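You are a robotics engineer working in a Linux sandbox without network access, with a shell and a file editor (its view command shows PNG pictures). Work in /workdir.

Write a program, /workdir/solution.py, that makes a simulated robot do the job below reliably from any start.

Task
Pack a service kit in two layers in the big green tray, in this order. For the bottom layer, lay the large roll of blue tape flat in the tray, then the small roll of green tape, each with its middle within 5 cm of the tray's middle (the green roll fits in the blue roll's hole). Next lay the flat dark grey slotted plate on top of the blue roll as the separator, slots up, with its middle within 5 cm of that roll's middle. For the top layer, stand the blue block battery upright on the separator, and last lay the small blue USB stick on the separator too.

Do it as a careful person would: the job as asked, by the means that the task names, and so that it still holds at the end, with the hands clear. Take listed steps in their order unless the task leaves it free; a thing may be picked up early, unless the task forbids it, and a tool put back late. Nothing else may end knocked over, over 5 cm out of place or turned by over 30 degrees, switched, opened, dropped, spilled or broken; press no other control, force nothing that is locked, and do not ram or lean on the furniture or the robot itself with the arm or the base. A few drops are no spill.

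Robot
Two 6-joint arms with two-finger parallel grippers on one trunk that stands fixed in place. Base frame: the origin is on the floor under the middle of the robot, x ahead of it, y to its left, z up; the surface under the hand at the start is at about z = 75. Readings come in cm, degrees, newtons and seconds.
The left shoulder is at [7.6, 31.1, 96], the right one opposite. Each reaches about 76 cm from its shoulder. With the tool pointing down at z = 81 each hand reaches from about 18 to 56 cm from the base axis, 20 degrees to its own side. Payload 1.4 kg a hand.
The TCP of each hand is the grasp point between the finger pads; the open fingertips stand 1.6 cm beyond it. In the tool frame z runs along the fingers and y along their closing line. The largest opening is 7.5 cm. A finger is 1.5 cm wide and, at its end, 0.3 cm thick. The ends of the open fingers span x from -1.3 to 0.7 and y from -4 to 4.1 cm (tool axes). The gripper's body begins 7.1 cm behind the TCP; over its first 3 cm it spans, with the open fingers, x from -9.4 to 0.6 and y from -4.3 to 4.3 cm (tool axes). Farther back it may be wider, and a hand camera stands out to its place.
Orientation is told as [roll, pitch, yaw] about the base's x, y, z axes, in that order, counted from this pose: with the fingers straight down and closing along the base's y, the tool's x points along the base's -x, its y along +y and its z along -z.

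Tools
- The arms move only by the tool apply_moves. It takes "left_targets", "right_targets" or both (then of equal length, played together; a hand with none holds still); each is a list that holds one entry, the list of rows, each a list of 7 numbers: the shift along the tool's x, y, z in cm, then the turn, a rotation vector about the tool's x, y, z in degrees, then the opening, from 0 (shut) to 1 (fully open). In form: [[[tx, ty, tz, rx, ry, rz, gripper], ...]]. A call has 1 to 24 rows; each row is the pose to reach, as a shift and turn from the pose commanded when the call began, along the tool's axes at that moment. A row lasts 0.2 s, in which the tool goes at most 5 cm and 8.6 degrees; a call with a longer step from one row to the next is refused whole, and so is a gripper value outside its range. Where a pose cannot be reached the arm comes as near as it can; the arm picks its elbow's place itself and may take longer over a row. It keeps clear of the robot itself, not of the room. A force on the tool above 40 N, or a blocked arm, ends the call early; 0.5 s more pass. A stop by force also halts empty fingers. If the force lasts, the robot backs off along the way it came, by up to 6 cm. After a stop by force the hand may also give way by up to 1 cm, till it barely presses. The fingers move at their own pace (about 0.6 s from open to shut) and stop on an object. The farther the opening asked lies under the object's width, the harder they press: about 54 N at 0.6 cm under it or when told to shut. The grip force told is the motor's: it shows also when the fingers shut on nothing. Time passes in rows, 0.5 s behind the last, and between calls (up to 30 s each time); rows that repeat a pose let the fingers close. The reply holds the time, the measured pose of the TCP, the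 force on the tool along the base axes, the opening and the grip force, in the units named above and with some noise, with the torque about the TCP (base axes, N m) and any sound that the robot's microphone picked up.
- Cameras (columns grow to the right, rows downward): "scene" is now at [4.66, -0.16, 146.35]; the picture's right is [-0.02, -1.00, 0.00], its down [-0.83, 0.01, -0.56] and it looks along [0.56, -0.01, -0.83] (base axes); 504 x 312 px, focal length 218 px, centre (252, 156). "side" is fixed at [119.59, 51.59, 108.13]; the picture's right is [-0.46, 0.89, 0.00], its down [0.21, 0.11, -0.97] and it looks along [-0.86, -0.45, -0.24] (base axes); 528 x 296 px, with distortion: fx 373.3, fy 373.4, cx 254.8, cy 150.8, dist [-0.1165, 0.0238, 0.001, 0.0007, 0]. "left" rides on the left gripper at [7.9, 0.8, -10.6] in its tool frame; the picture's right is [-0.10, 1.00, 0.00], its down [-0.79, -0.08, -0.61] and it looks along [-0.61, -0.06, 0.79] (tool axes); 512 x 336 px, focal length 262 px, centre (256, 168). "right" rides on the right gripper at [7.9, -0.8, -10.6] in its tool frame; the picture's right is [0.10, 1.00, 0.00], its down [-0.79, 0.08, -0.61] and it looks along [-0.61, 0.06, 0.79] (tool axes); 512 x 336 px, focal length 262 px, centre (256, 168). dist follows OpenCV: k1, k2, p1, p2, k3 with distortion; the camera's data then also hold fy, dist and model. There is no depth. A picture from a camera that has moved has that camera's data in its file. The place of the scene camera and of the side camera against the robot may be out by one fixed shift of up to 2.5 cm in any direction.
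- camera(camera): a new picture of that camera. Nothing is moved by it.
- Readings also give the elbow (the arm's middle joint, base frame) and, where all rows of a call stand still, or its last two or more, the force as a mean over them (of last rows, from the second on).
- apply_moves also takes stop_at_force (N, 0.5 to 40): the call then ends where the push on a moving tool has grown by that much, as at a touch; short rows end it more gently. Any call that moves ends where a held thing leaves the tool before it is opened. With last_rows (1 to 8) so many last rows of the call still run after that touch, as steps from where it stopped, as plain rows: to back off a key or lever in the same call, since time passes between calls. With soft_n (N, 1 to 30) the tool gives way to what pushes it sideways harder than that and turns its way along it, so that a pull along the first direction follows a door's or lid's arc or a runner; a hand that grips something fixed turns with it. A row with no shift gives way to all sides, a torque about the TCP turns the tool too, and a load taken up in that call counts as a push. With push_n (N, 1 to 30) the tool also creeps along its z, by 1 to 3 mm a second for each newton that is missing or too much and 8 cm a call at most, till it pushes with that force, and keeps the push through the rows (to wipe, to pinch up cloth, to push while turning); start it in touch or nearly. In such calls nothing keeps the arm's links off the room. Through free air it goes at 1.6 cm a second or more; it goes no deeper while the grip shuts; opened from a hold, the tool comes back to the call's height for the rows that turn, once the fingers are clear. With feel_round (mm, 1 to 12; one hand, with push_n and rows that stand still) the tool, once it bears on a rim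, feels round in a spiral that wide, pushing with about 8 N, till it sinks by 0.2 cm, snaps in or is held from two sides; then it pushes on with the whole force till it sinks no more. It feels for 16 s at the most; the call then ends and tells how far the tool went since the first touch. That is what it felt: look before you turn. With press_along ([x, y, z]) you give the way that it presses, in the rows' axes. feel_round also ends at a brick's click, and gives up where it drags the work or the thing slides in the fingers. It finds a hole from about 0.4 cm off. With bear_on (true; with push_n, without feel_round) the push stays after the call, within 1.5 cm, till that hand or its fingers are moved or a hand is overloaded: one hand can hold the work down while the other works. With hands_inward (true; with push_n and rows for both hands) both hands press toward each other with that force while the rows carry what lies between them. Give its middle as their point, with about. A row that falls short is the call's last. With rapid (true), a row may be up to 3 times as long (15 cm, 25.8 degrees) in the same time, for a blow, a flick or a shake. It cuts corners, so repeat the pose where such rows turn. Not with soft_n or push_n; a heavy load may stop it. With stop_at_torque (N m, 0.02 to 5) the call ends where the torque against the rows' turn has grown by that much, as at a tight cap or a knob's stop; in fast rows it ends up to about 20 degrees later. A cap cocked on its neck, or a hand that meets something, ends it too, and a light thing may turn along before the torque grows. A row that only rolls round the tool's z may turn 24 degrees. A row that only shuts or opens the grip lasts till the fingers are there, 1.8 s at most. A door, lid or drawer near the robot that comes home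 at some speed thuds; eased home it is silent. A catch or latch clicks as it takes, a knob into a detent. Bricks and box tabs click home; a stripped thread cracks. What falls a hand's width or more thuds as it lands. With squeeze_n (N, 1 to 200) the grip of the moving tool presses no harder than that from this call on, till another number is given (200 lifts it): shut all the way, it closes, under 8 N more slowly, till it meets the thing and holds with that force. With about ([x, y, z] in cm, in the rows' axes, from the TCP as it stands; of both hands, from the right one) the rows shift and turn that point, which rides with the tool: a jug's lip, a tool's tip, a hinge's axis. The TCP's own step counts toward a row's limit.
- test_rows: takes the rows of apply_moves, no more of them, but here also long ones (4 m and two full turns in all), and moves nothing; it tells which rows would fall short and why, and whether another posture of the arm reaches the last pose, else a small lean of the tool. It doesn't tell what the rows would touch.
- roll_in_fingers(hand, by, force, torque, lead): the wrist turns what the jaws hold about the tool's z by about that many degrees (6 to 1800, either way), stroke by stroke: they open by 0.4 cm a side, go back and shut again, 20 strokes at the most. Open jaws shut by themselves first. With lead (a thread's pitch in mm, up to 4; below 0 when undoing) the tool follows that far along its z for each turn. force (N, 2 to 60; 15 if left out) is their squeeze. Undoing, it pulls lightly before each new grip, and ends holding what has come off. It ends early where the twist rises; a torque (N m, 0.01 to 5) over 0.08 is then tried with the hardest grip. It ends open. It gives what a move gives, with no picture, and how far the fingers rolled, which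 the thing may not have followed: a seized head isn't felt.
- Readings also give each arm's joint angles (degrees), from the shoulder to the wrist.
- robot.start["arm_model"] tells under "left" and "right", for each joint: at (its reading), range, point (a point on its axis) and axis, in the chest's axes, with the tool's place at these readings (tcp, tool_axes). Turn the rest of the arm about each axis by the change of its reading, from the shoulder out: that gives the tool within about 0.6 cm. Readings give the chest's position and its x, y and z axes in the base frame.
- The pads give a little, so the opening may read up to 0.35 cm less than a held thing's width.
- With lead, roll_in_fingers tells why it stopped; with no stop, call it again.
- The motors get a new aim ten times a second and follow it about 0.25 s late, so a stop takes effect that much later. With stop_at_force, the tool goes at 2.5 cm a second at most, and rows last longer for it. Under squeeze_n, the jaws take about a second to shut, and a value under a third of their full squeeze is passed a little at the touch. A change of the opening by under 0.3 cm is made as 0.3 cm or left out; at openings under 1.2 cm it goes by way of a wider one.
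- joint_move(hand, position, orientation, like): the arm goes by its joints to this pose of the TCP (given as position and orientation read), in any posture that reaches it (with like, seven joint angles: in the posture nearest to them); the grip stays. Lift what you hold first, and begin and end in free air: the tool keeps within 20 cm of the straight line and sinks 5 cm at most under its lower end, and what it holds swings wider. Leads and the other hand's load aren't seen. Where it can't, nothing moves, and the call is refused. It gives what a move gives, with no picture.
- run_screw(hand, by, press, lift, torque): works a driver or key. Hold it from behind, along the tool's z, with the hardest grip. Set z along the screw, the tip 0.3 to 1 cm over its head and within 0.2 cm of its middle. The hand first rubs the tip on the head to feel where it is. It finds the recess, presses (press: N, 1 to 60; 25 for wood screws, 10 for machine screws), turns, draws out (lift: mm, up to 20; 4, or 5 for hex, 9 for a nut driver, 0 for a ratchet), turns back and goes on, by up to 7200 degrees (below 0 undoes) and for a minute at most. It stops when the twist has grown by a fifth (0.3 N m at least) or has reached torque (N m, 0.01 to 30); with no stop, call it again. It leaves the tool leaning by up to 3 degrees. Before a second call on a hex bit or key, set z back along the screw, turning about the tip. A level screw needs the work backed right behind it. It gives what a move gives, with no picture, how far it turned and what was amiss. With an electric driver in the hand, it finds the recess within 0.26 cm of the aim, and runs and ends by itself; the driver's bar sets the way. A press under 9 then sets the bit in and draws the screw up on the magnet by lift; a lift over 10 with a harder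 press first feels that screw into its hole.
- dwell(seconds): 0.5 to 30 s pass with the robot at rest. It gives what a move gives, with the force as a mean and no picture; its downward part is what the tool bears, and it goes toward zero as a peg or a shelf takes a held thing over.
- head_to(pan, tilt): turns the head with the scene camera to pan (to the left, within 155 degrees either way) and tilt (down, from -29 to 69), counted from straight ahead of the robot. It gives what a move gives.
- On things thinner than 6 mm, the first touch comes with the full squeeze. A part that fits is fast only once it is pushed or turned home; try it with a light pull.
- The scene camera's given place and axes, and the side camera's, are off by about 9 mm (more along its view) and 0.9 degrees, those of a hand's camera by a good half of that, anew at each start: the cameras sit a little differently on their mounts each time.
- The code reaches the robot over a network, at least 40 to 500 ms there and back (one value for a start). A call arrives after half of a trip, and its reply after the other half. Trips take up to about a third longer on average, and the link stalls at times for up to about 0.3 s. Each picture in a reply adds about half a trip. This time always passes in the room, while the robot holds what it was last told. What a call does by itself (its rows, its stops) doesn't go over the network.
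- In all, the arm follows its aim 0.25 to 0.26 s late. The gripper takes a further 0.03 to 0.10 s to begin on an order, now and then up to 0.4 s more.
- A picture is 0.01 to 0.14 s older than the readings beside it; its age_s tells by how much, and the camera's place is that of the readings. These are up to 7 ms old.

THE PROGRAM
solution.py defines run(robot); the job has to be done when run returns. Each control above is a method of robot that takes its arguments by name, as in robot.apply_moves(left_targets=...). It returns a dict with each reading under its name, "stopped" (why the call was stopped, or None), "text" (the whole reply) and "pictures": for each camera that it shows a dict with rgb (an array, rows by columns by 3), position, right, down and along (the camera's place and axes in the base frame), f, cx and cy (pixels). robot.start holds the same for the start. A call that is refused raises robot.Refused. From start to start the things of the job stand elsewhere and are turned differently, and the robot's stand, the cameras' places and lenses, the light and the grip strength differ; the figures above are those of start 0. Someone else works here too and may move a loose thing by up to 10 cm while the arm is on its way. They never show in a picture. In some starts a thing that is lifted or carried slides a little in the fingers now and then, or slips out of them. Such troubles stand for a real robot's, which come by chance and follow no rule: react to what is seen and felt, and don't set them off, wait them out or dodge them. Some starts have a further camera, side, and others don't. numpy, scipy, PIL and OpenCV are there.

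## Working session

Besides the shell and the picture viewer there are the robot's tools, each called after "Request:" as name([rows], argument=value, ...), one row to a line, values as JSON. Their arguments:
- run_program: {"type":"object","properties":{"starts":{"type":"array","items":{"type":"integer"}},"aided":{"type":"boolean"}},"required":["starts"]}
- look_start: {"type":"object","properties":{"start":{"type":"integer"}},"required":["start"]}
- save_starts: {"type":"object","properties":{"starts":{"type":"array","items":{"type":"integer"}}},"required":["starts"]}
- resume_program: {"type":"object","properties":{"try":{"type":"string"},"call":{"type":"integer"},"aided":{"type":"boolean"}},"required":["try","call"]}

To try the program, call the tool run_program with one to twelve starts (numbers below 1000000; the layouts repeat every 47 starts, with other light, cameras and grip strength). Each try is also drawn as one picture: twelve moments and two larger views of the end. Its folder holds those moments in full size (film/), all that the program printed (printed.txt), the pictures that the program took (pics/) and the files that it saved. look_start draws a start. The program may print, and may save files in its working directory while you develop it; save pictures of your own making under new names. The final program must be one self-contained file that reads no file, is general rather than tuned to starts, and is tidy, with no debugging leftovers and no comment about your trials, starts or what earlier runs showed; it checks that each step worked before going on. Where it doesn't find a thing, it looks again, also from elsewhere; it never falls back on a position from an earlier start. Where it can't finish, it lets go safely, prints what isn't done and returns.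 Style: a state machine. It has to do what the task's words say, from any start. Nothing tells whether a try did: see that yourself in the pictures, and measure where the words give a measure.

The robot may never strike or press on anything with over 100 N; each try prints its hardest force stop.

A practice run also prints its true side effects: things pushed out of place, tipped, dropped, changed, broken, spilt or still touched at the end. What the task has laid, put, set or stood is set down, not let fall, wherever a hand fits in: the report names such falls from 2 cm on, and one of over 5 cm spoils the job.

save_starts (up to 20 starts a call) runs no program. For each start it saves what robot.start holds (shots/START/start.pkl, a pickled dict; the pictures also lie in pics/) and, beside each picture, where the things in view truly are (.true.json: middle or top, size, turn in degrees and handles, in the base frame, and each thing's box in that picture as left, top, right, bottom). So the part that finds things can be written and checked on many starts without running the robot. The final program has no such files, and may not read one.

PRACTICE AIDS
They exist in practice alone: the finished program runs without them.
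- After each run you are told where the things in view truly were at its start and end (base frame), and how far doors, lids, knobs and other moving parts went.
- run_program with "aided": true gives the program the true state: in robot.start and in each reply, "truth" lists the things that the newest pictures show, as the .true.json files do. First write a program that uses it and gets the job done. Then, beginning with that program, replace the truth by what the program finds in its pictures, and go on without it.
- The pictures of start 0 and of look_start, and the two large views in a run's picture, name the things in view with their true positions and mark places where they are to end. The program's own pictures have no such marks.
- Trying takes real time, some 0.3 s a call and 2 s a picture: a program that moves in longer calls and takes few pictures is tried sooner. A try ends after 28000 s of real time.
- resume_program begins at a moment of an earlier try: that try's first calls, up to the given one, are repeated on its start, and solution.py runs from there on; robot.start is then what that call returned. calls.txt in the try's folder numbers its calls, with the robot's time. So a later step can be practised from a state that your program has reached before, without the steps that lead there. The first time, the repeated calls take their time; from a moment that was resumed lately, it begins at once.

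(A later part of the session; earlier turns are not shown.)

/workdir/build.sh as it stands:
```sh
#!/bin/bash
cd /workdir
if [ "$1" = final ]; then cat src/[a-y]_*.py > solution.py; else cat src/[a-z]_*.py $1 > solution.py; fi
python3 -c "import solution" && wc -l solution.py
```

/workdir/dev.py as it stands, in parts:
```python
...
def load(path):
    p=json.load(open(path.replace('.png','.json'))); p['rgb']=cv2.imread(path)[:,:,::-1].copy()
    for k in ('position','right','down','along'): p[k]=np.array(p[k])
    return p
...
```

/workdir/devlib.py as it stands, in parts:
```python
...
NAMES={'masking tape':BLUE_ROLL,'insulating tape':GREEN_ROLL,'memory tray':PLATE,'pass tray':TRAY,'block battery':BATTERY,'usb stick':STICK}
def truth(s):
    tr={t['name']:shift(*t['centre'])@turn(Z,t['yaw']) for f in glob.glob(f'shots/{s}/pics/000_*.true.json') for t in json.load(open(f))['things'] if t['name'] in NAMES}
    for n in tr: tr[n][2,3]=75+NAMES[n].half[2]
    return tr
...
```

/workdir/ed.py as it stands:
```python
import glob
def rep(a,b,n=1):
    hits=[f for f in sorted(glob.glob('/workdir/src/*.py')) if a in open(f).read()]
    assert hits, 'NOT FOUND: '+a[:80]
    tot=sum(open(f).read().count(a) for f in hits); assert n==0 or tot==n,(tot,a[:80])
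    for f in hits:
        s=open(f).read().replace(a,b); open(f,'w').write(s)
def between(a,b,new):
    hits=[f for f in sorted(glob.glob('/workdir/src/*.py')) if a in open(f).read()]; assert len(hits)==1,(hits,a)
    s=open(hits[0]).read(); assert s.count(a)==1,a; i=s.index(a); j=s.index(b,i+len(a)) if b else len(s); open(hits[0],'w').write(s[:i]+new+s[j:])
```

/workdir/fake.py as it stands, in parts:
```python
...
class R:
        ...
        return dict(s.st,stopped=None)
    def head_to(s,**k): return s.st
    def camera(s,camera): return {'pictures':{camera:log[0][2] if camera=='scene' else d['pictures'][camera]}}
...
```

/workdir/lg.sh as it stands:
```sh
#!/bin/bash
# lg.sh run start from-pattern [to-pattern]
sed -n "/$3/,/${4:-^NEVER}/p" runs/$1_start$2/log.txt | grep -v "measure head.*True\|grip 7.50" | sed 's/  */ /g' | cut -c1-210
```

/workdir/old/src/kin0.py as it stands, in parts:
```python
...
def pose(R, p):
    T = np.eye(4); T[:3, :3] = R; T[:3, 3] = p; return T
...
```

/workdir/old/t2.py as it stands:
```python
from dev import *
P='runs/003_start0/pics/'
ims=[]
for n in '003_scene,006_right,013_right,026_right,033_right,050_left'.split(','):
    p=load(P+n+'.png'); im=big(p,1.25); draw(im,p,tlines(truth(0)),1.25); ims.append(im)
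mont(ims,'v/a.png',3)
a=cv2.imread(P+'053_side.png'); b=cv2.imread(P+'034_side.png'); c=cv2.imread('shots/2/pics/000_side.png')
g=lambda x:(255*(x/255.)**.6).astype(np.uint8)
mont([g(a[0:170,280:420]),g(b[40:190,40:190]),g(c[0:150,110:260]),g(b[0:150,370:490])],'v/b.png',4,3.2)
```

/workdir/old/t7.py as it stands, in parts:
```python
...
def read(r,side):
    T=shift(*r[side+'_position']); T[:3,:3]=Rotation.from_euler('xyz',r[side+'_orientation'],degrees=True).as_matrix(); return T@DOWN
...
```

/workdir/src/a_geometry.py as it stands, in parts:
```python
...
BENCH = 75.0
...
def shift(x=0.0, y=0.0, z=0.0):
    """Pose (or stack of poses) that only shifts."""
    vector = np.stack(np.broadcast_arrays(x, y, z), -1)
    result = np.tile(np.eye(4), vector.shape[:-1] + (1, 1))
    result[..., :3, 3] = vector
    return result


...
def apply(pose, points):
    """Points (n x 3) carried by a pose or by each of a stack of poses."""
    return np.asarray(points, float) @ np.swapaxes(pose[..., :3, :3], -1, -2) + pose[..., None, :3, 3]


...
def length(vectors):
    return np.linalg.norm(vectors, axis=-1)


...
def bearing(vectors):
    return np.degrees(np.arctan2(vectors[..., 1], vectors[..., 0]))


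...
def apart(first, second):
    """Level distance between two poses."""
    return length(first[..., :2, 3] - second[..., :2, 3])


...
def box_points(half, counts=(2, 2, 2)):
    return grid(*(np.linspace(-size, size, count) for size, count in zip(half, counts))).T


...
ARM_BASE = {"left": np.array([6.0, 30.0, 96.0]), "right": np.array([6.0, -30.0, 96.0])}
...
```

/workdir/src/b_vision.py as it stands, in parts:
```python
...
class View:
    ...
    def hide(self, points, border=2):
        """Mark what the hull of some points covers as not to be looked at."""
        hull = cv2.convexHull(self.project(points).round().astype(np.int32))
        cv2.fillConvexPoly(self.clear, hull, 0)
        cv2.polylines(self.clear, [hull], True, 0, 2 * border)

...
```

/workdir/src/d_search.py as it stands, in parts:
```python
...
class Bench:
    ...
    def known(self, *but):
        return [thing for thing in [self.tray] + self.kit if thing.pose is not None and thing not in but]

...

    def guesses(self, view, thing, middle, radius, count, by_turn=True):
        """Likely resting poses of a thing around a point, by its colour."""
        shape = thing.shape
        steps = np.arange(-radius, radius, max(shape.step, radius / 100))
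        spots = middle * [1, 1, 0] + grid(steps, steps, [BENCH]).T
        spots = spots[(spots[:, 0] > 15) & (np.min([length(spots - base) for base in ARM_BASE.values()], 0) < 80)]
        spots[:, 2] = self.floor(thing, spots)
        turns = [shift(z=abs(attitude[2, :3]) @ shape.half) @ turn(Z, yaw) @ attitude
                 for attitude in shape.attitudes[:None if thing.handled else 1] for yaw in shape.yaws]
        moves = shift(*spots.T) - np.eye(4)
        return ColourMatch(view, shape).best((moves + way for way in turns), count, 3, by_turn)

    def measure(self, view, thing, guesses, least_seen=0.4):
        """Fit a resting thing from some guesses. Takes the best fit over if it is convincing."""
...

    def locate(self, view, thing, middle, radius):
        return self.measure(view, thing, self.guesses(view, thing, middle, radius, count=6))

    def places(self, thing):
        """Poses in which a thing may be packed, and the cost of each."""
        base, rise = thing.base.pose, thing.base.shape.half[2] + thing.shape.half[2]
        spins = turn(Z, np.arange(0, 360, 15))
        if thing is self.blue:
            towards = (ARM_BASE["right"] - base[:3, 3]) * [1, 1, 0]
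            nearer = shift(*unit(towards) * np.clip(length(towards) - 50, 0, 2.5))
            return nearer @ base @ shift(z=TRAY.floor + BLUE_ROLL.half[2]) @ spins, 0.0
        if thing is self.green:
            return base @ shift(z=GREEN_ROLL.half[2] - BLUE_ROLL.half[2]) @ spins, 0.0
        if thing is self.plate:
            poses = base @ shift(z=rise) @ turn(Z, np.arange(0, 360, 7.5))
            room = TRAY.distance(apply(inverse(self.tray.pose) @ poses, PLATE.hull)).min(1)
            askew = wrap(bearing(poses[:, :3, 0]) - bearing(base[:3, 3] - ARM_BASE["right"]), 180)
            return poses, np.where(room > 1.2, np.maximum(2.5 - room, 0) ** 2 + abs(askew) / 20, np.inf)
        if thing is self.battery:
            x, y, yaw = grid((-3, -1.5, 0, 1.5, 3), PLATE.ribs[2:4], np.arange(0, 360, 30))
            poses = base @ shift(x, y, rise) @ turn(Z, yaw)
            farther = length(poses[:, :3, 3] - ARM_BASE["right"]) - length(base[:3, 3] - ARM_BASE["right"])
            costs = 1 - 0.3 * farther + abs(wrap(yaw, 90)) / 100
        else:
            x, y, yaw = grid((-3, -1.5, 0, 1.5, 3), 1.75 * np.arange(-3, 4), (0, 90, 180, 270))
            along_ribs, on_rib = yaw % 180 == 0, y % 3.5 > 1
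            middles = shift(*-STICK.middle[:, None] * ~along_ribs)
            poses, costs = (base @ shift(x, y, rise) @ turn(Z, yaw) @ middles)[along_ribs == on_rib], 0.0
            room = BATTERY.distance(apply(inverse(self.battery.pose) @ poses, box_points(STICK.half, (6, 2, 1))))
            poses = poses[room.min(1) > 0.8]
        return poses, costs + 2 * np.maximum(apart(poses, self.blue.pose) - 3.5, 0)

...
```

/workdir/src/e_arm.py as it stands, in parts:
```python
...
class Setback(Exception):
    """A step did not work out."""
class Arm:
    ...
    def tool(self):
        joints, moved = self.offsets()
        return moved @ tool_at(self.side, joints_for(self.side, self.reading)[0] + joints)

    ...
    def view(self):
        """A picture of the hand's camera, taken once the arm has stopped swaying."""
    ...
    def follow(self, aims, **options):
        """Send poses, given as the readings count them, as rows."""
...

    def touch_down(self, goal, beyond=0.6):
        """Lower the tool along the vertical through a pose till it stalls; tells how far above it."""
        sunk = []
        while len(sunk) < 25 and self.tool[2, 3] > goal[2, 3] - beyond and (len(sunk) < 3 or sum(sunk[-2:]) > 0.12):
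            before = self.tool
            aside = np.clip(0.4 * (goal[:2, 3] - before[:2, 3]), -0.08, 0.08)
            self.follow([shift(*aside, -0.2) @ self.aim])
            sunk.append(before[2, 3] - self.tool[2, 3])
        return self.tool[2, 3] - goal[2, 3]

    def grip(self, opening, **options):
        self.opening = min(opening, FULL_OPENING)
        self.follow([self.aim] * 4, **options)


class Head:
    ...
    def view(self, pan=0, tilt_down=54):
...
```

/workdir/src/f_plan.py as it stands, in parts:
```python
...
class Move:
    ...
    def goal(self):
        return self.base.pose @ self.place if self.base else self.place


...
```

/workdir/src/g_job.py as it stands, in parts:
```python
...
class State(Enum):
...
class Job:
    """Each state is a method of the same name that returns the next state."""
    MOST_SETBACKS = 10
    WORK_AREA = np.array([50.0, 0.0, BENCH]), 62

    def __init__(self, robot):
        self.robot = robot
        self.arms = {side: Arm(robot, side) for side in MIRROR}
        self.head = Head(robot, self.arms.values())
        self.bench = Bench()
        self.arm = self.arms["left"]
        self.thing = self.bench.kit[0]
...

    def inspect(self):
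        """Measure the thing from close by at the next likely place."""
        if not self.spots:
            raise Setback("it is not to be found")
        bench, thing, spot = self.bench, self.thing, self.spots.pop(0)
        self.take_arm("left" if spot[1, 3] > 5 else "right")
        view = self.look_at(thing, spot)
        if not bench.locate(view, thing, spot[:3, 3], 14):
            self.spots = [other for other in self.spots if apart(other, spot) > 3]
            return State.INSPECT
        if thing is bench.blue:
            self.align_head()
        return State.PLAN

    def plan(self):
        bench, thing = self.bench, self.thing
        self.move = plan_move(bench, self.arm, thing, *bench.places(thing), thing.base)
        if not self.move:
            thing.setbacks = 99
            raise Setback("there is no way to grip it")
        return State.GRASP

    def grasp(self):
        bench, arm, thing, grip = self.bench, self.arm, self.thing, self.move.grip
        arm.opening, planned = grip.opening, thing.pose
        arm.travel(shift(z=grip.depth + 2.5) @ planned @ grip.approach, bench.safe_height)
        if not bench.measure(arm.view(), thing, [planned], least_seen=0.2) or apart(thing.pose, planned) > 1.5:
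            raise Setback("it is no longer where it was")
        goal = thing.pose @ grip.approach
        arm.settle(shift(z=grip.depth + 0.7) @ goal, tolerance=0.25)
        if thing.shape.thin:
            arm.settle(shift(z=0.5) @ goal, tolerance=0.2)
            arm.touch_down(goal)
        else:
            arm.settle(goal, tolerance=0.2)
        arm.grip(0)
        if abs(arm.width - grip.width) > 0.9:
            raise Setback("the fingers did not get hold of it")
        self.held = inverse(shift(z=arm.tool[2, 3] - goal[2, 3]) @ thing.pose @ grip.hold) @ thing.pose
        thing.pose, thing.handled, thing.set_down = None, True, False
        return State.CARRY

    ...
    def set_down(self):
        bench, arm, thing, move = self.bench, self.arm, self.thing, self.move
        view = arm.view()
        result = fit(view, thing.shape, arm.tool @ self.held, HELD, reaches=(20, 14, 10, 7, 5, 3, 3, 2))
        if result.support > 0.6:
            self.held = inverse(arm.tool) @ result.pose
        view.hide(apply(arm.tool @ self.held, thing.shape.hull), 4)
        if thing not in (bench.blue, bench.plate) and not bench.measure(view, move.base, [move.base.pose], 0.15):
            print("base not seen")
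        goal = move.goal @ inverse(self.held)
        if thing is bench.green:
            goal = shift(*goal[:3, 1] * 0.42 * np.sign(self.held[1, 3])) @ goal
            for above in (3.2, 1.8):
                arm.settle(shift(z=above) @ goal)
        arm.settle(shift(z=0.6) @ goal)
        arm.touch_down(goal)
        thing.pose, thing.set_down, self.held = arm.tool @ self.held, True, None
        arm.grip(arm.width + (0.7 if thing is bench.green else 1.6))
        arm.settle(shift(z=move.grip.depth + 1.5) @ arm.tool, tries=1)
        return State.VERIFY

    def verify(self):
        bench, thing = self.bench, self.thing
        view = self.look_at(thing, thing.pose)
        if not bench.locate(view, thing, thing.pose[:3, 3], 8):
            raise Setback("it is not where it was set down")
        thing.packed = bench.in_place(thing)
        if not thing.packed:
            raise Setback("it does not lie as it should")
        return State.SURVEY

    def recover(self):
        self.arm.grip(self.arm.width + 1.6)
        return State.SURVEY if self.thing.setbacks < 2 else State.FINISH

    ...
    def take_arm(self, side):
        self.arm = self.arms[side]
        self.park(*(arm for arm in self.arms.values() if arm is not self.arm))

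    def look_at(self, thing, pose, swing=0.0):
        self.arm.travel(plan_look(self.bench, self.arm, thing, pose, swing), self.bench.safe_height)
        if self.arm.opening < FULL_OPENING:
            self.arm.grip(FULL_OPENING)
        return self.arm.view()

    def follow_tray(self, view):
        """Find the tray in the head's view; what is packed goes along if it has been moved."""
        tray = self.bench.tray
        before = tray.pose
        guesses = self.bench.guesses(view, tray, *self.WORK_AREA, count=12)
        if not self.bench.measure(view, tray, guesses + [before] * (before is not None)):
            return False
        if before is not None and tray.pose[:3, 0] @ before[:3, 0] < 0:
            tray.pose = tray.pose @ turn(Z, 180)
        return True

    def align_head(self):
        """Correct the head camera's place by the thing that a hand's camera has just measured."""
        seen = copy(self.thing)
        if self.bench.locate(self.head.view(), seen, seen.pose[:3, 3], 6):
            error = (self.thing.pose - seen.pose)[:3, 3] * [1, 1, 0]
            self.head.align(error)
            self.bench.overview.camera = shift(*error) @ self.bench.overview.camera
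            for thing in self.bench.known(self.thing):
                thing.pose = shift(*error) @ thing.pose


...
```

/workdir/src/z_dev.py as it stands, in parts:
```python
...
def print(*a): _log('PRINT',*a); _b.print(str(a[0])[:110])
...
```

```bash
cd /workdir && ls runs | tail -20; ls runs/006_start0; ls runs/006_start0/film | head -20; cat mont.py; cat t2.py; python3 - <<'E'
exec(open('devlib.py').read())
for s in range(36):
    tr=truth(s)
    print(s,' '.join(f"{n[:5]} {tr[n][0,3]:5.1f},{tr[n][1,3]:5.1f},{bearing(tr[n][:3,0]):4.0f}" for n in NAMES if n in tr), 'r_stick %.1f'%length((tr['usb stick'][:3,3]-ARM_BASE['right'])[:2]) if 'usb stick' in tr else '')
E
```

```text
003_start0
004_start1
004_start11
004_start22
004_start3
004_start4
004_start5
004_start6
004_start7
005_start0
005_start1
006_start0
006_start1
006_start2
006_start7
007_start2
007_start4
calls.txt
ds.pkl
film
film.png
log.txt
pics
printed.txt
rec.pkl
solution.py
00_0s.png
01_11s.png
02_34s.png
03_48s.png
04_66s.png
05_83s.png
06_109s.png
07_127s.png
08_151s.png
09_176s.png
10_218s.png
11_237s.png
import cv2,sys,numpy as np
def mont(files,out,cols=3,scale=1.0,labels=None):
    ims=[]
    for i,f in enumerate(files):
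        im=cv2.imread(f) if isinstance(f,str) else f.copy()
        if im is None: im=np.zeros((10,10,3),np.uint8)
        im=cv2.resize(im,None,fx=scale,fy=scale,interpolation=cv2.INTER_CUBIC)
        lab=labels[i] if labels else (f[-32:] if isinstance(f,str) else str(i))
        cv2.putText(im,lab,(3,12),0,0.45,(0,0,255),1)
        ims.append(im)
    h=max(i.shape[0] for i in ims);w=max(i.shape[1] for i in ims)
    rows=(len(ims)+cols-1)//cols
    M=np.zeros((rows*h,cols*w,3),np.uint8)
    for k,im in enumerate(ims): M[k//cols*h:k//cols*h+im.shape[0],k%cols*w:k%cols*w+im.shape[1]]=im
    cv2.imwrite(out,M)
if __name__=='__main__':
    mont(sys.argv[4:],sys.argv[1],int(sys.argv[2]),float(sys.argv[3]))
exec(open('devlib.py').read())
def hand_points(side,opening):
    lines=[np.linspace(a,b,4) for line in (FINGER_FRONT,FINGER_BACK) for a,b in zip(line,line[1:])]
    f=[finger_points(np.vstack(lines),opening,s) for s in(-1,1)]
    cam=apply(_mount(side),box_points([1.2,1.2,1.2])-1.0*Z)
    return np.vstack(f+[box_points([5,4.8,1.5],(4,5,2))+[-4.4,0,-8.6],cam,np.linspace([1,0,-12],[7,0,-11],4)])
def pinch(point,heading,lean,depth):
    l=np.radians(lean); H=depth+1.77*np.cos(l)+np.minimum(0,1.38*np.sin(l))
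    return shift(*point)@turn(Z,heading)@shift(-H*(np.tan(np.radians(38)-l)-np.tan(l))/2,0,-H)@hand_pose(0*lean,lean)@shift(-.7,0,-3.25)
BR=Block([4.75,1.8,1.7],[],[])
def clearance(P,obs):
    return np.min([sh.distance(apply(inverse(T),P.reshape(-1,3))).reshape(P.shape[:2]).min(1) for sh,T in obs],0)
def ok(side,T,op,obs):
    s=np.minimum(slack(side,T),slack(side,shift(z=9.5)@T)+1.2); c=np.full(len(T),-9.); m=s>.5
    if m.any():
        H=hand_points(side,op); P=apply(T[m],H); c[m]=np.minimum(clearance(P,obs),P[:,H[:,2]<-3,2].min(1)-75)
    return c
L=np.arange(0,53,2.5)
for s in range(36):
    tr=truth(s); br=[shift(*t['centre'])@turn(Z,t['yaw']) for t in json.load(open(f'shots/{s}/pics/000_right.true.json'))['things'] if t['name']=='bench brush']
    c=tr['pass tray'][:3,3]*[1,1,0]; d=(ARM_BASE['right']-c)*[1,1,0]; c=c+unit(d)*np.clip(length(d)-50,0,2.5); out=[]
    now=dict(tr)
    for n in ['masking tape','insulating tape','memory tray','block battery','usb stick']:
        sh=NAMES[n]; side='left' if 'tape' in n else 'right'
        if side=='left':
            h,sg,l=grid(np.arange(0,360,15),[-1,1],L[::2]); G=turn(Z,h)@pinch((0*h,sg*sh.midwall,sh.half[2]),0*h,l,sh.half[2]*1.5); op=sh.wall+2.2; cost=abs(l-15)/20
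            Q=shift(*c+Z*(75.4+sh.half[2]))@turn(Z,np.arange(0.,360,15))
        elif n=='memory tray':
            h,l=grid([0,180],L); G=pinch((0,0,.5),h,l,.7); op=6.4; cost=l/10
            Q=shift(*c+Z*78.4)@turn(Z,np.arange(0.,360,10)); Q=Q[clearance(apply(Q,sh.hull),[(TRAY,tr['pass tray'])])>1.5]
        elif n=='block battery':
            h,l=grid([0,90,180,270],L); G=pinch((0,0,2.25),h,l,2.2); op=5; cost=abs(l-15)/20
            x,y,w=grid([-1.5,0,1.5],[-1.75,1.75],np.arange(0,360,15)); Q=now['memory tray']@shift(x,y,2.75)@turn(Z,w)
        else:
            h,m,l=grid([0,180],[0,-15,15,-30,30,-45,45,90],L); G=pinch((0,0,.45),h+m,l,.85); op=5; cost=abs(l-10)/20+np.where(m==90,1.5,abs(m)/20)
            x,y,w=grid([-2,0,2],[-5.25,5.25],[0,90,180,270]); Q=now['memory tray']@shift(x,y,.95)@turn(Z,w)
        obs=[(NAMES[k],now[k]) for k in now if k!=n]
        c1=ok(side,tr[n]@G,op,obs)
        G2=G if n!='usb stick' else turn(Z,np.where(m==90,0,-m))@G
        i,j=grid(np.nonzero(c1>.3)[0],np.arange(len(Q))).astype(int)
        r=length((tr[n][:3,3]-ARM_BASE[side])[:2])
        if not len(i): out.append(f'{n[:3]} r{r:.0f} NOPICK mis{wrap(bearing(tr[n][:3,0])-bearing(tr[n][:3,3]-ARM_BASE[side]),180):.0f}'); now[n]=Q[0]; continue
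        c2=ok(side,Q[j]@G2[i],op-1,[(TRAY,tr['pass tray'])]+([(BATTERY,now['block battery'])] if n=='usb stick' else []))
        tot=cost[i]+np.maximum(2-c1[i],0)+np.maximum(2-c2,0)+abs(joints_for(side,Q[j]@G2[i])[0][:,5])/100+abs(joints_for(side,tr[n]@G[i])[0][:,5])/200+100*(c2<.3); k=tot.argmin(); now[n]=Q[j[k]]
        cb=clearance(apply((tr[n]@G[i[k]])[None],hand_points(side,op)),[(BR,br[0])])[0] if br else 9
        out.append(f'{n[:3]} r{r:.0f} '+('NOPLACE' if tot[k]>99 else f'l{l[i[k]]:.0f} c{min(c1[i[k]],9):.1f},{c2[k]:.1f}')+(f' m{m[i[k]]:.0f}' if n=='usb stick' else '')+(f' BR{cb:.1f}' if cb<1 else ''))
    print(s,f'{length(d):.0f}',' | '.join(out))
0 maski  52.3, 47.5,-169 insul  40.3, 42.5, -85 memor  37.6,-22.4,  97 pass   45.0, 14.5,  84 block  52.6,-27.1, 144 usb s  65.0,-21.8, 137 r_stick 59.6
1 maski  54.4, 27.2,  92 insul  40.3, 29.0,  29 memor  38.4,-44.3,-177 pass   48.5, -1.9, -95 block  63.2,-35.1,-131 usb s  69.3,-27.9,-118 r_stick 63.3
2 maski  71.8, 30.5,-115 insul  43.3, 33.9,  29 memor  42.8,-23.3,  88 pass   48.1,  3.7,  -8 block  56.7,-35.1, 127 usb s  73.7,-20.7, 179 r_stick 68.3
3 maski  63.8, 45.2, -76 insul  43.4, 34.0,  26 memor  39.9,-37.8,-157 pass   50.1,  4.7,  12 block  54.1,-35.0, -93 usb s  75.4,-32.1,  87 r_stick 69.4
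4 maski  60.9, 39.4,  88 insul  44.9, 48.3,   2 memor  43.7,-30.5, 163 pass   51.0, 12.0, 177 block  63.8, -9.7, -35 usb s  74.5, -9.9,  97 r_stick 71.4
5 maski  57.9, 39.9,-128 insul  37.9, 35.0,  84 memor  41.4,-31.6, 176 pass   51.4, 10.5, 178 block  55.0,-28.3,-157 usb s  73.6,-16.6, -21 r_stick 68.9
6 maski  56.3, 32.7, -84 insul  35.0, 31.2, 114 memor  38.6,-32.2,-130 pass   37.0,  5.0, -90 block  54.6,-12.8, 103 usb s  67.9,-16.3,  87 r_stick 63.4
7 maski  52.0, 32.2,-136 insul  33.2, 24.4, -38 memor  38.4,-36.7, 135 pass   45.8,  0.6, 179 block  56.4,-23.0,-100 usb s  59.9,-22.6, -88 r_stick 54.4
8 maski  59.1, 33.4,-179 insul  36.4, 29.7,  51 memor  48.3,-27.8,-108 pass   57.2,  7.2,  -1 block  51.4,-13.2, -94 usb s  65.2,-22.3, -95 r_stick 59.7
9 maski  65.4, 29.5, -84 insul  41.4, 29.7, 135 memor  37.8,-40.1,-159 pass   44.0, -1.3, 163 block  52.5,-28.0, 138 usb s  70.5,-28.0,-121 r_stick 64.5
10 maski  53.0, 44.4,  49 insul  39.6, 26.9, -68 memor  46.2,-30.8,-179 pass   46.5,  1.9, 169 block  55.1,-25.6, -64 usb s  63.3,-25.5, 119 r_stick 57.5
11 maski  55.1, 35.9, 166 insul  39.7, 32.0,-178 memor  31.9,-29.9, 130 pass   41.5,  5.8, -96 block  54.2,-20.0, 164 usb s  62.5,-19.0,-152 r_stick 57.6
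12 maski  50.9, 41.3, 109 insul  32.9, 42.5,  84 memor  34.8,-21.3,  97 pass   44.9, 10.2,   1 block  46.2,-10.9,-105 usb s  56.7,-20.0, -42 r_stick 51.7
13 maski  54.0, 33.3,  72 insul  32.7, 33.4,  16 memor  29.9,-42.0, 161 pass   45.8, -1.1, -94 block  46.1,-27.7, -49 usb s  61.8,-32.2, -49 r_stick 55.8
14 maski  63.4, 29.5,   1 insul  35.2, 41.3,  34 memor  36.3,-44.5, 143 pass   52.8,  1.7,-164 block  44.0,-23.9, -45 usb s  64.2,-31.9,-168 r_stick 58.2
15 maski  59.3, 47.9,-118 insul  35.1, 41.3, -49 memor  39.4,-38.6, 174 pass   42.9, 12.1,   3 block  65.8,-11.0,  45 usb s  61.2,-16.0,  10 r_stick 56.9
16 maski  63.5, 31.4, -71 insul  30.6, 37.5,   9 memor  40.7,-36.7, 136 pass   43.5,  5.9,  -1 block  51.3,-18.2,-140 usb s  66.2,-13.2,-179 r_stick 62.5
17 maski  58.3, 40.0, 126 insul  41.6, 34.1,-119 memor  37.4,-37.0, 152 pass   52.2,  8.3,-177 block  51.3,-18.5, 130 usb s  67.9,-19.7, -47 r_stick 62.8
18 maski  53.0, 50.5, 168 insul  26.4, 50.1, -94 memor  30.1,-36.0, 152 pass   44.4,  7.9,  99 block  44.7,-23.4, -87 usb s  64.0,-22.5,   1 r_stick 58.5
19 maski  56.5, 42.2, -84 insul  39.1, 46.5, -36 memor  41.1,-31.3, 132 pass   57.2, 10.0, -12 block  54.7,-12.5,-174 usb s  71.3,-13.5, 134 r_stick 67.4
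20 maski  52.6, 48.6,-119 insul  40.0, 36.0,  77 memor  47.0,-23.4,-169 pass   45.5, 10.7,-177 block  61.4,-12.2, -89 usb s  60.7,-19.3,  94 r_stick 55.7
21 maski  55.5, 35.4,-125 insul  35.9, 29.3,-134 memor  35.6,-37.6,-170 pass   46.9,  0.5,  -9 block  53.4,-22.7, 118 usb s  69.9,-25.2,  96 r_stick 64.1
22 maski  54.8, 44.2,  73 insul  28.2, 49.5,  23 memor  32.3,-29.6,  98 pass   38.0, 11.3,  96 block  56.5,-13.1,  44 usb s  55.2,-24.5,  29 r_stick 49.5
23 maski  56.6, 38.5,  90 insul  41.7, 49.9,-111 memor  43.8,-27.5,  94 pass   47.0, 10.0, -90 block  54.6,-16.6,-146 usb s  68.1, -6.8, 150 r_stick 66.3
24 maski  50.0, 38.0, 104 insul  29.2, 41.2,  50 memor  30.5,-35.6, 171 pass   40.7,  0.7,  81 block  57.4,-25.9, -29 usb s  64.7,-28.3,  79 r_stick 58.7
25 maski  61.1, 33.8, 156 insul  25.4, 48.9,  42 memor  34.7,-29.2, -96 pass   34.0, 16.6,  92 block  57.8,-20.5,  -2 usb s  51.5,-23.7, -52 r_stick 45.9
26 maski  61.8, 26.8, 150 insul  39.0, 33.8,-132 memor  33.8,-32.9, 175 pass   49.4, -1.7,  10 block  57.0,-33.3,  19 usb s  64.1,-25.4, -39 r_stick 58.3
27 maski  48.4, 40.6,  67 insul  33.7, 34.9, -73 memor  37.7,-37.9, 169 pass   50.6,  3.0, 174 block  36.1,-21.8,-110 usb s  52.3,-18.1,  -9 r_stick 47.8
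28 maski  57.6, 29.5,  27 insul  36.6, 31.5,  27 memor  40.8,-44.8,-136 pass   46.3, -4.2,   1 block  53.8,-23.1,-117 usb s  62.2,-24.4,  37 r_stick 56.5
29 maski  56.1, 34.8, -20 insul  35.6, 31.8, -83 memor  40.3,-37.4, 167 pass   47.0,  2.0,  14 block  51.7,-33.0, 149 usb s  70.2,-24.7, 136 r_stick 64.4
30 maski  56.7, 34.0,-177 insul  31.1, 42.3,-169 memor  40.4,-34.9,-103 pass   45.6,  8.0,  -8 block  52.8,-12.2,   9 usb s  65.8,-25.5,  53 r_stick 60.0
31 maski  50.4, 31.9, 168 insul  36.4, 36.2, -13 memor  32.4,-39.7, 106 pass   37.0,  0.0, -90 block  48.8,-40.5,  47 usb s  44.4,-25.8,  89 r_stick 38.6
32 maski  53.7, 43.6, 136 insul  36.6, 40.5,   1 memor  35.9,-43.8,-167 pass   42.0,  9.7,   1 block  44.8,-17.8,  92 usb s  71.0,-10.0,  45 r_stick 68.0
33 maski  54.8, 36.8, 109 insul  40.5, 32.7, -73 memor  36.1,-35.2, 150 pass   42.0,  5.0, -90 block  54.6,-18.3,-126 usb s  65.5,-16.7,  85 r_stick 61.0
34 maski  56.1, 41.8,-116 insul  33.6, 42.7, 125 memor  38.8,-31.0,-155 pass   45.1, 11.0,  20 block  53.4,-20.9, -87 usb s  63.9,-13.9,-133 r_stick 60.1
35 maski  55.1, 39.3,-168 insul  41.1, 43.5, 150 memor  38.0,-36.4, 136 pass   51.1,  6.8,   2 block  51.6,-16.5, 150 usb s  63.5,-18.7, 108 r_stick 58.6
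```

View /workdir/start0/pics/000_scene.png

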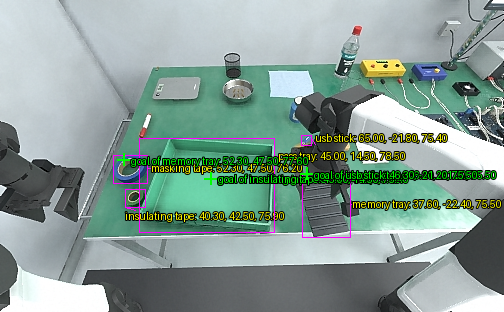

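```bash
cd /workdir && cat exp1.py | head -60; ./lg.sh 006 0 "INSPECT battery" "INSPECT USB" | head -40; python3 - <<'E'
import pickle
rec=pickle.load(open('runs/006_start0/rec.pkl','rb'))
print(rec[30][2]['text'][:1200]); print(rec[30][2].keys())
E
```

```text
def _exp(self):
    b=self.bench; self.survey(); self.thing=b.plate; self.spots=[b.plate.pose]; self.inspect(); arm=self.arm
    self.thing=th=b.stick; t=_TR['USB stick']; self.spots=[shift(*t['centre'])]; self.inspect()
    for mode in ('press','hook'):
        c=th.pose[:3,3]+th.pose[:3,:3]@STICK.middle; out=unit((c-arm.base)*[1,1,0])
        tip=c+Z*.45 if mode=='press' else c+out*(abs(out@th.pose[:3,:3])@STICK.half+.9)-Z*.45
        lean,roll=grid(np.arange(0,63,2.5),(0,-30,30,-60,60,-90,90))
        T=shift(*tip)@hand_pose(bearing(out),lean)@turn(Z,roll)@shift(z=-1.48)
        cost=tool_costs(b,arm,T,0.,th)+lean/30; k=cost.argmin(); _log('tug',mode,lean[k],roll[k],cost[k]); T=T[k]
        arm.opening=0; arm.travel(shift(z=2.5)@T,b.safe_height); arm.settle(shift(z=.5 if mode=='press' else 1.3)@T); arm.touch_down(T)
        for i in range(4):
            arm.trace((shift(*(-1.5*out))@arm.aim)[None],.6); _log('   moved',(arm.tool-T)[:3,3],_REC[-1][2]['right_wrist_force'])
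        arm.view(); _log(_TR['USB stick'])
        arm.glide(shift(z=4)@arm.tool); self.spots=[shift(*_TR['USB stick']['centre'])]; self.inspect()
Job.run=_exp
[90] INSPECT battery
[92] measure hand battery True 1.00/1.0 1.00/1.0 0.62/1.0 [ 52.47 -26.95 77.4 ] yaw 151 tilt 0 ERR [-0.13 0.15 -0. ] yaw 7 truetilt 0
[92] PLAN battery
[92] plan right cost 2.61 lean 35.00 w 1.76 open 4.36 skew 0.00 q [ 8.56 36.52 104.66 8.87 111.71 34.86] [ 51.84 57.83 56.05 31.94 102.92 19.78] place [1.5 1.75 2.9 ]
[92] GRASP battery
[95] measure hand battery True 0.71/0.8 [ 51.84 -26.74 77.4 ] yaw 151 tilt 0 ERR [-0.76 0.36 0. ] yaw 7 truetilt 0
[96] settle [-0.02 0.09 0.26]
[97] settle [ 0.02 0.07 -0.1 ]
[98] grip 0.00 1.65
[98] CARRY battery
[101] SET_DOWN battery
[102] heldfit 0.95 0.64 d [-3.66 6.49 -0.18 0.38 0.2 -1.09] [44.86 14.9 83.34] yaw -149 tilt 7 ERR [-0.44 0.1 0.34] yaw 2 truetilt 8
[102] measure hand slotted plate True 0.98/0.5 [44.05 12.38 78.4 ] yaw 31 tilt 0 ERR [-0.25 0.18 0. ] yaw 2 truetilt 0
[107] settle [0.15 0.2 0.32]
[110] touch [-0.59 0.47 0.11 -0.08 -0.26 0.22]
[111] grip 3.22 3.22
[112] settle [-0.05 -0.17 0.75]
[112] VERIFY battery
[116] measure hand battery True 1.00/1.0 1.00/1.0 0.62/1.0 [44.56 14.61 81.3 ] yaw 32 tilt 0 ERR [-0.14 0.21 0. ] yaw -178 truetilt 0
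[116] SURVEY battery
[119] INSPECT USB stick
time: 47.9
left_position: [26.19, 41.95, 99.94]
left_orientation: [0.0, 1.1, 25.1]
left_wrist_force: [2.6, 1.2, -0.1]
left_moment: [0.06, 0.01, 0.0]
left_grip_width: 7.45
left_gripper_force: 0.0
left_joint angles: [-29.7, 2.4, 0.0, 98.0, 80.7, 90.1, -4.5]
left_elbow: [8.7, 31.51, 122.4]
right_position: [26.22, -42.1, 99.81]
right_orientation: [-0.2, 0.1, -25.0]
right_wrist_force: [0.5, -1.7, -0.7]
right_moment: [0.01, 0.03, -0.04]
right_grip_width: 7.51
right_gripper_force: 0.0
right_joint angles: [-29.8, 1.7, 0.0, 98.8, 79.6, 90.2, -4.9]
right_elbow: [8.4, -31.4, 122.41]
left joints allow a turn about the tool's z of: [120.0, -130.0]
chest position: [-0.0, 0.01, 96.0]
chest axes: [[1.0, 0.0, 0.0], [0.0, 1.0, 0.0], [0.0, 0.0, 1.0]]
head pan, tilt: [-0.1, 53.9]
dict_keys(['stopped', 'text', 'time', 'left_position', 'left_orientation', 'left_wrist_force', 'left_moment', 'left_grip_width', 'left_gripper_force', 'left_joint angles', 'left_elbow', 'right_position', 'right_orientation', 'right_wrist_force', 'right_moment', 'right_grip_width', 'right_gripper_force', 'right_joint angles', 'right_elbow', "left joints allow a turn about the tool's z of", 'chest position', 'chest axes', 'head pan, tilt', 'truth', 'pictures'])
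```

```bash
cd /workdir && python3 - <<'E'
from ed import *
between('    def touch_down(','    def grip(','''    def touch_down(self, goal, beyond=0.8):
        """Lower the tool along the vertical through a pose till it stalls; tells how far above it."""
        heights = [self.tool[2, 3]]
        while len(heights) < 25 and heights[-1] > goal[2, 3] - beyond:
            aside = np.clip(0.4 * (goal - self.tool)[:2, 3], -0.08, 0.08)
            self.follow([shift(*aside, -0.2) @ self.aim])
            heights.append(self.tool[2, 3])
            past_friction = len(heights) > 3 and heights[0] - heights[-1] > 0.15 or len(heights) > 8
            if past_friction and heights[-3] - heights[-1] < 0.12:
                break
        return heights[-1] - goal[2, 3]

''')
between('    def locate(','    def places(','''    def locate(self, view, thing, spot, radius):
        """Look for a thing at and around a pose."""
        return self.measure(view, thing, self.guesses(view, thing, spot[:3, 3], radius, count=6) + [spot])

    def mask(self, view, thing):
        """Hide the small things that are packed, so that another isn't mistaken for them."""
        for other in self.known(thing):
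            if other.packed and not other.shape.large:
                view.hide(apply(other.pose, box_points(other.shape.half + 0.3)))
        return view

''')
rep('WORK_AREA = np.array([50.0, 0.0, BENCH]), 62','WORK_AREA = shift(50, 0, BENCH), 62')
rep('self.bench.guesses(view, tray, *self.WORK_AREA, count=12)','self.bench.guesses(view, tray, *self.WORK_AREA, count=12)')
rep('''    def guesses(self, view, thing, middle, radius, count, by_turn=True):
        """Likely resting poses of a thing around a point, by its colour."""''','''    def guesses(self, view, thing, spot, radius, count, by_turn=True):
        """Likely resting poses of a thing around a pose, by its colour."""''')
rep('spots = middle * [1, 1, 0] + grid','spots = spot[:3, 3] * [1, 1, 0] + grid')
rep('self.guesses(view, thing, spot[:3, 3], radius, count=6)','self.guesses(view, thing, spot, radius, count=6)')
between('    def inspect(','    def plan(','''    def inspect(self):
        """Measure the thing from close by at the next likely place."""
        if not self.spots:
            raise Setback("it is not to be found")
        bench, thing, spot = self.bench, self.thing, self.spots.pop(0)
        self.take_arm("left" if spot[1, 3] > 5 else "right")
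        if not bench.locate(self.look_at(thing, spot), thing, spot, 14):
            self.spots = [other for other in self.spots if apart(other, spot) > 3]
            return State.INSPECT
        if apart(thing.pose, spot) > 4:
            self.spots.insert(0, thing.pose)
            return State.INSPECT
        if thing is bench.blue and not thing.handled:
            self.align_head()
        return State.PLAN

''')
rep('shift(z=grip.depth + 2.5) @ planned','shift(z=grip.depth + 1.8) @ planned')
rep('if not bench.measure(arm.view(), thing, [planned], least_seen=0.2) or','if not bench.locate(bench.mask(arm.view(), thing), thing, planned, 2, least_seen=0.2) or')
rep('''    def locate(self, view, thing, spot, radius):''','''    def locate(self, view, thing, spot, radius, least_seen=0.4):''')
rep('count=6) + [spot])','count=6) + [spot], least_seen)')
rep('bench.locate(view, thing, thing.pose[:3, 3], 8)','bench.locate(view, thing, thing.pose, 8)')
rep('seen, seen.pose[:3, 3], 6)','seen, seen.pose, 6)')
rep('        return self.arm.view()','        return self.bench.mask(self.arm.view(), thing)')
rep('''        view = arm.view()
        result''','''        view = bench.mask(arm.view(), thing)
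        result''')
rep('self.thing.setbacks < 2','self.thing.setbacks < 4')
E
python3 - <<'E'
import re
s=open('/workdir/fake.py').read()
if 'def dwell' not in s:
    s=s.replace("    def head_to(","    def dwell(s,**k): return dict(s.st,stopped=None)\n    def head_to("); open('/workdir/fake.py','w').write(s)
E
cd /workdir && ./build.sh && python3 fake.py 1
```

```text
1238 solution.py
USB stick, verify: it does not lie as it should
USB stick, plan: there is no way to grip it
Not done: the USB stick is not packed.
[8]   plan left cost 0.02 lean 15.00 w 1.80 open 4.40 skew 0.00 q [-2.25 52.39 75.86 36.76 89.93 -0.25] [32.74 64.19 52.   48.82 89.42 -2.18] place [ 0.59 -0.74 -1.85]
[41]   plan left cost 0.03 lean 15.00 w 1.40 open 3.00 skew 0.00 q [ -2.38  27.36 121.25  16.42  89.13  -3.26] [35.26 65.01 52.73 47.26 90.07  0.25] place [ 0.  -0.  -0.3]
[75]   plan right cost 1.27 lean 7.50 w 4.80 open 6.70 skew 0.00 q [-22.49  34.85 109.46  28.91  86.78 -25.3 ] [33.44 65.41 47.08 60.01 90.12  0.93] place [ 0.   -0.    1.75]
[118]   plan right cost 2.07 lean 30.00 w 2.60 open 5.20 skew 0.00 q [ -2.14  64.72  49.77  41.31 108.28  34.9 ] [31.43 46.98 79.33 23.7  89.46 -0.93] place [-3.    1.75  2.9 ]
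[154]   plan right cost 5.43 lean 42.50 w 1.76 open 6.57 skew 24.00 q [ -3.22  76.01  38.    31.41  63.56 -32.86] [ 36.09  38.06 109.41  -9.91  92.42   2.65] place [-0.   -1.75  0.95]
[189] PRINT USB stick, verify: it does not lie as it should
[195]   plan none
[195] PRINT USB stick, plan: there is no way to grip it
[197] PRINT Not done: the USB stick is not packed.
[197] cpu 10.30
```

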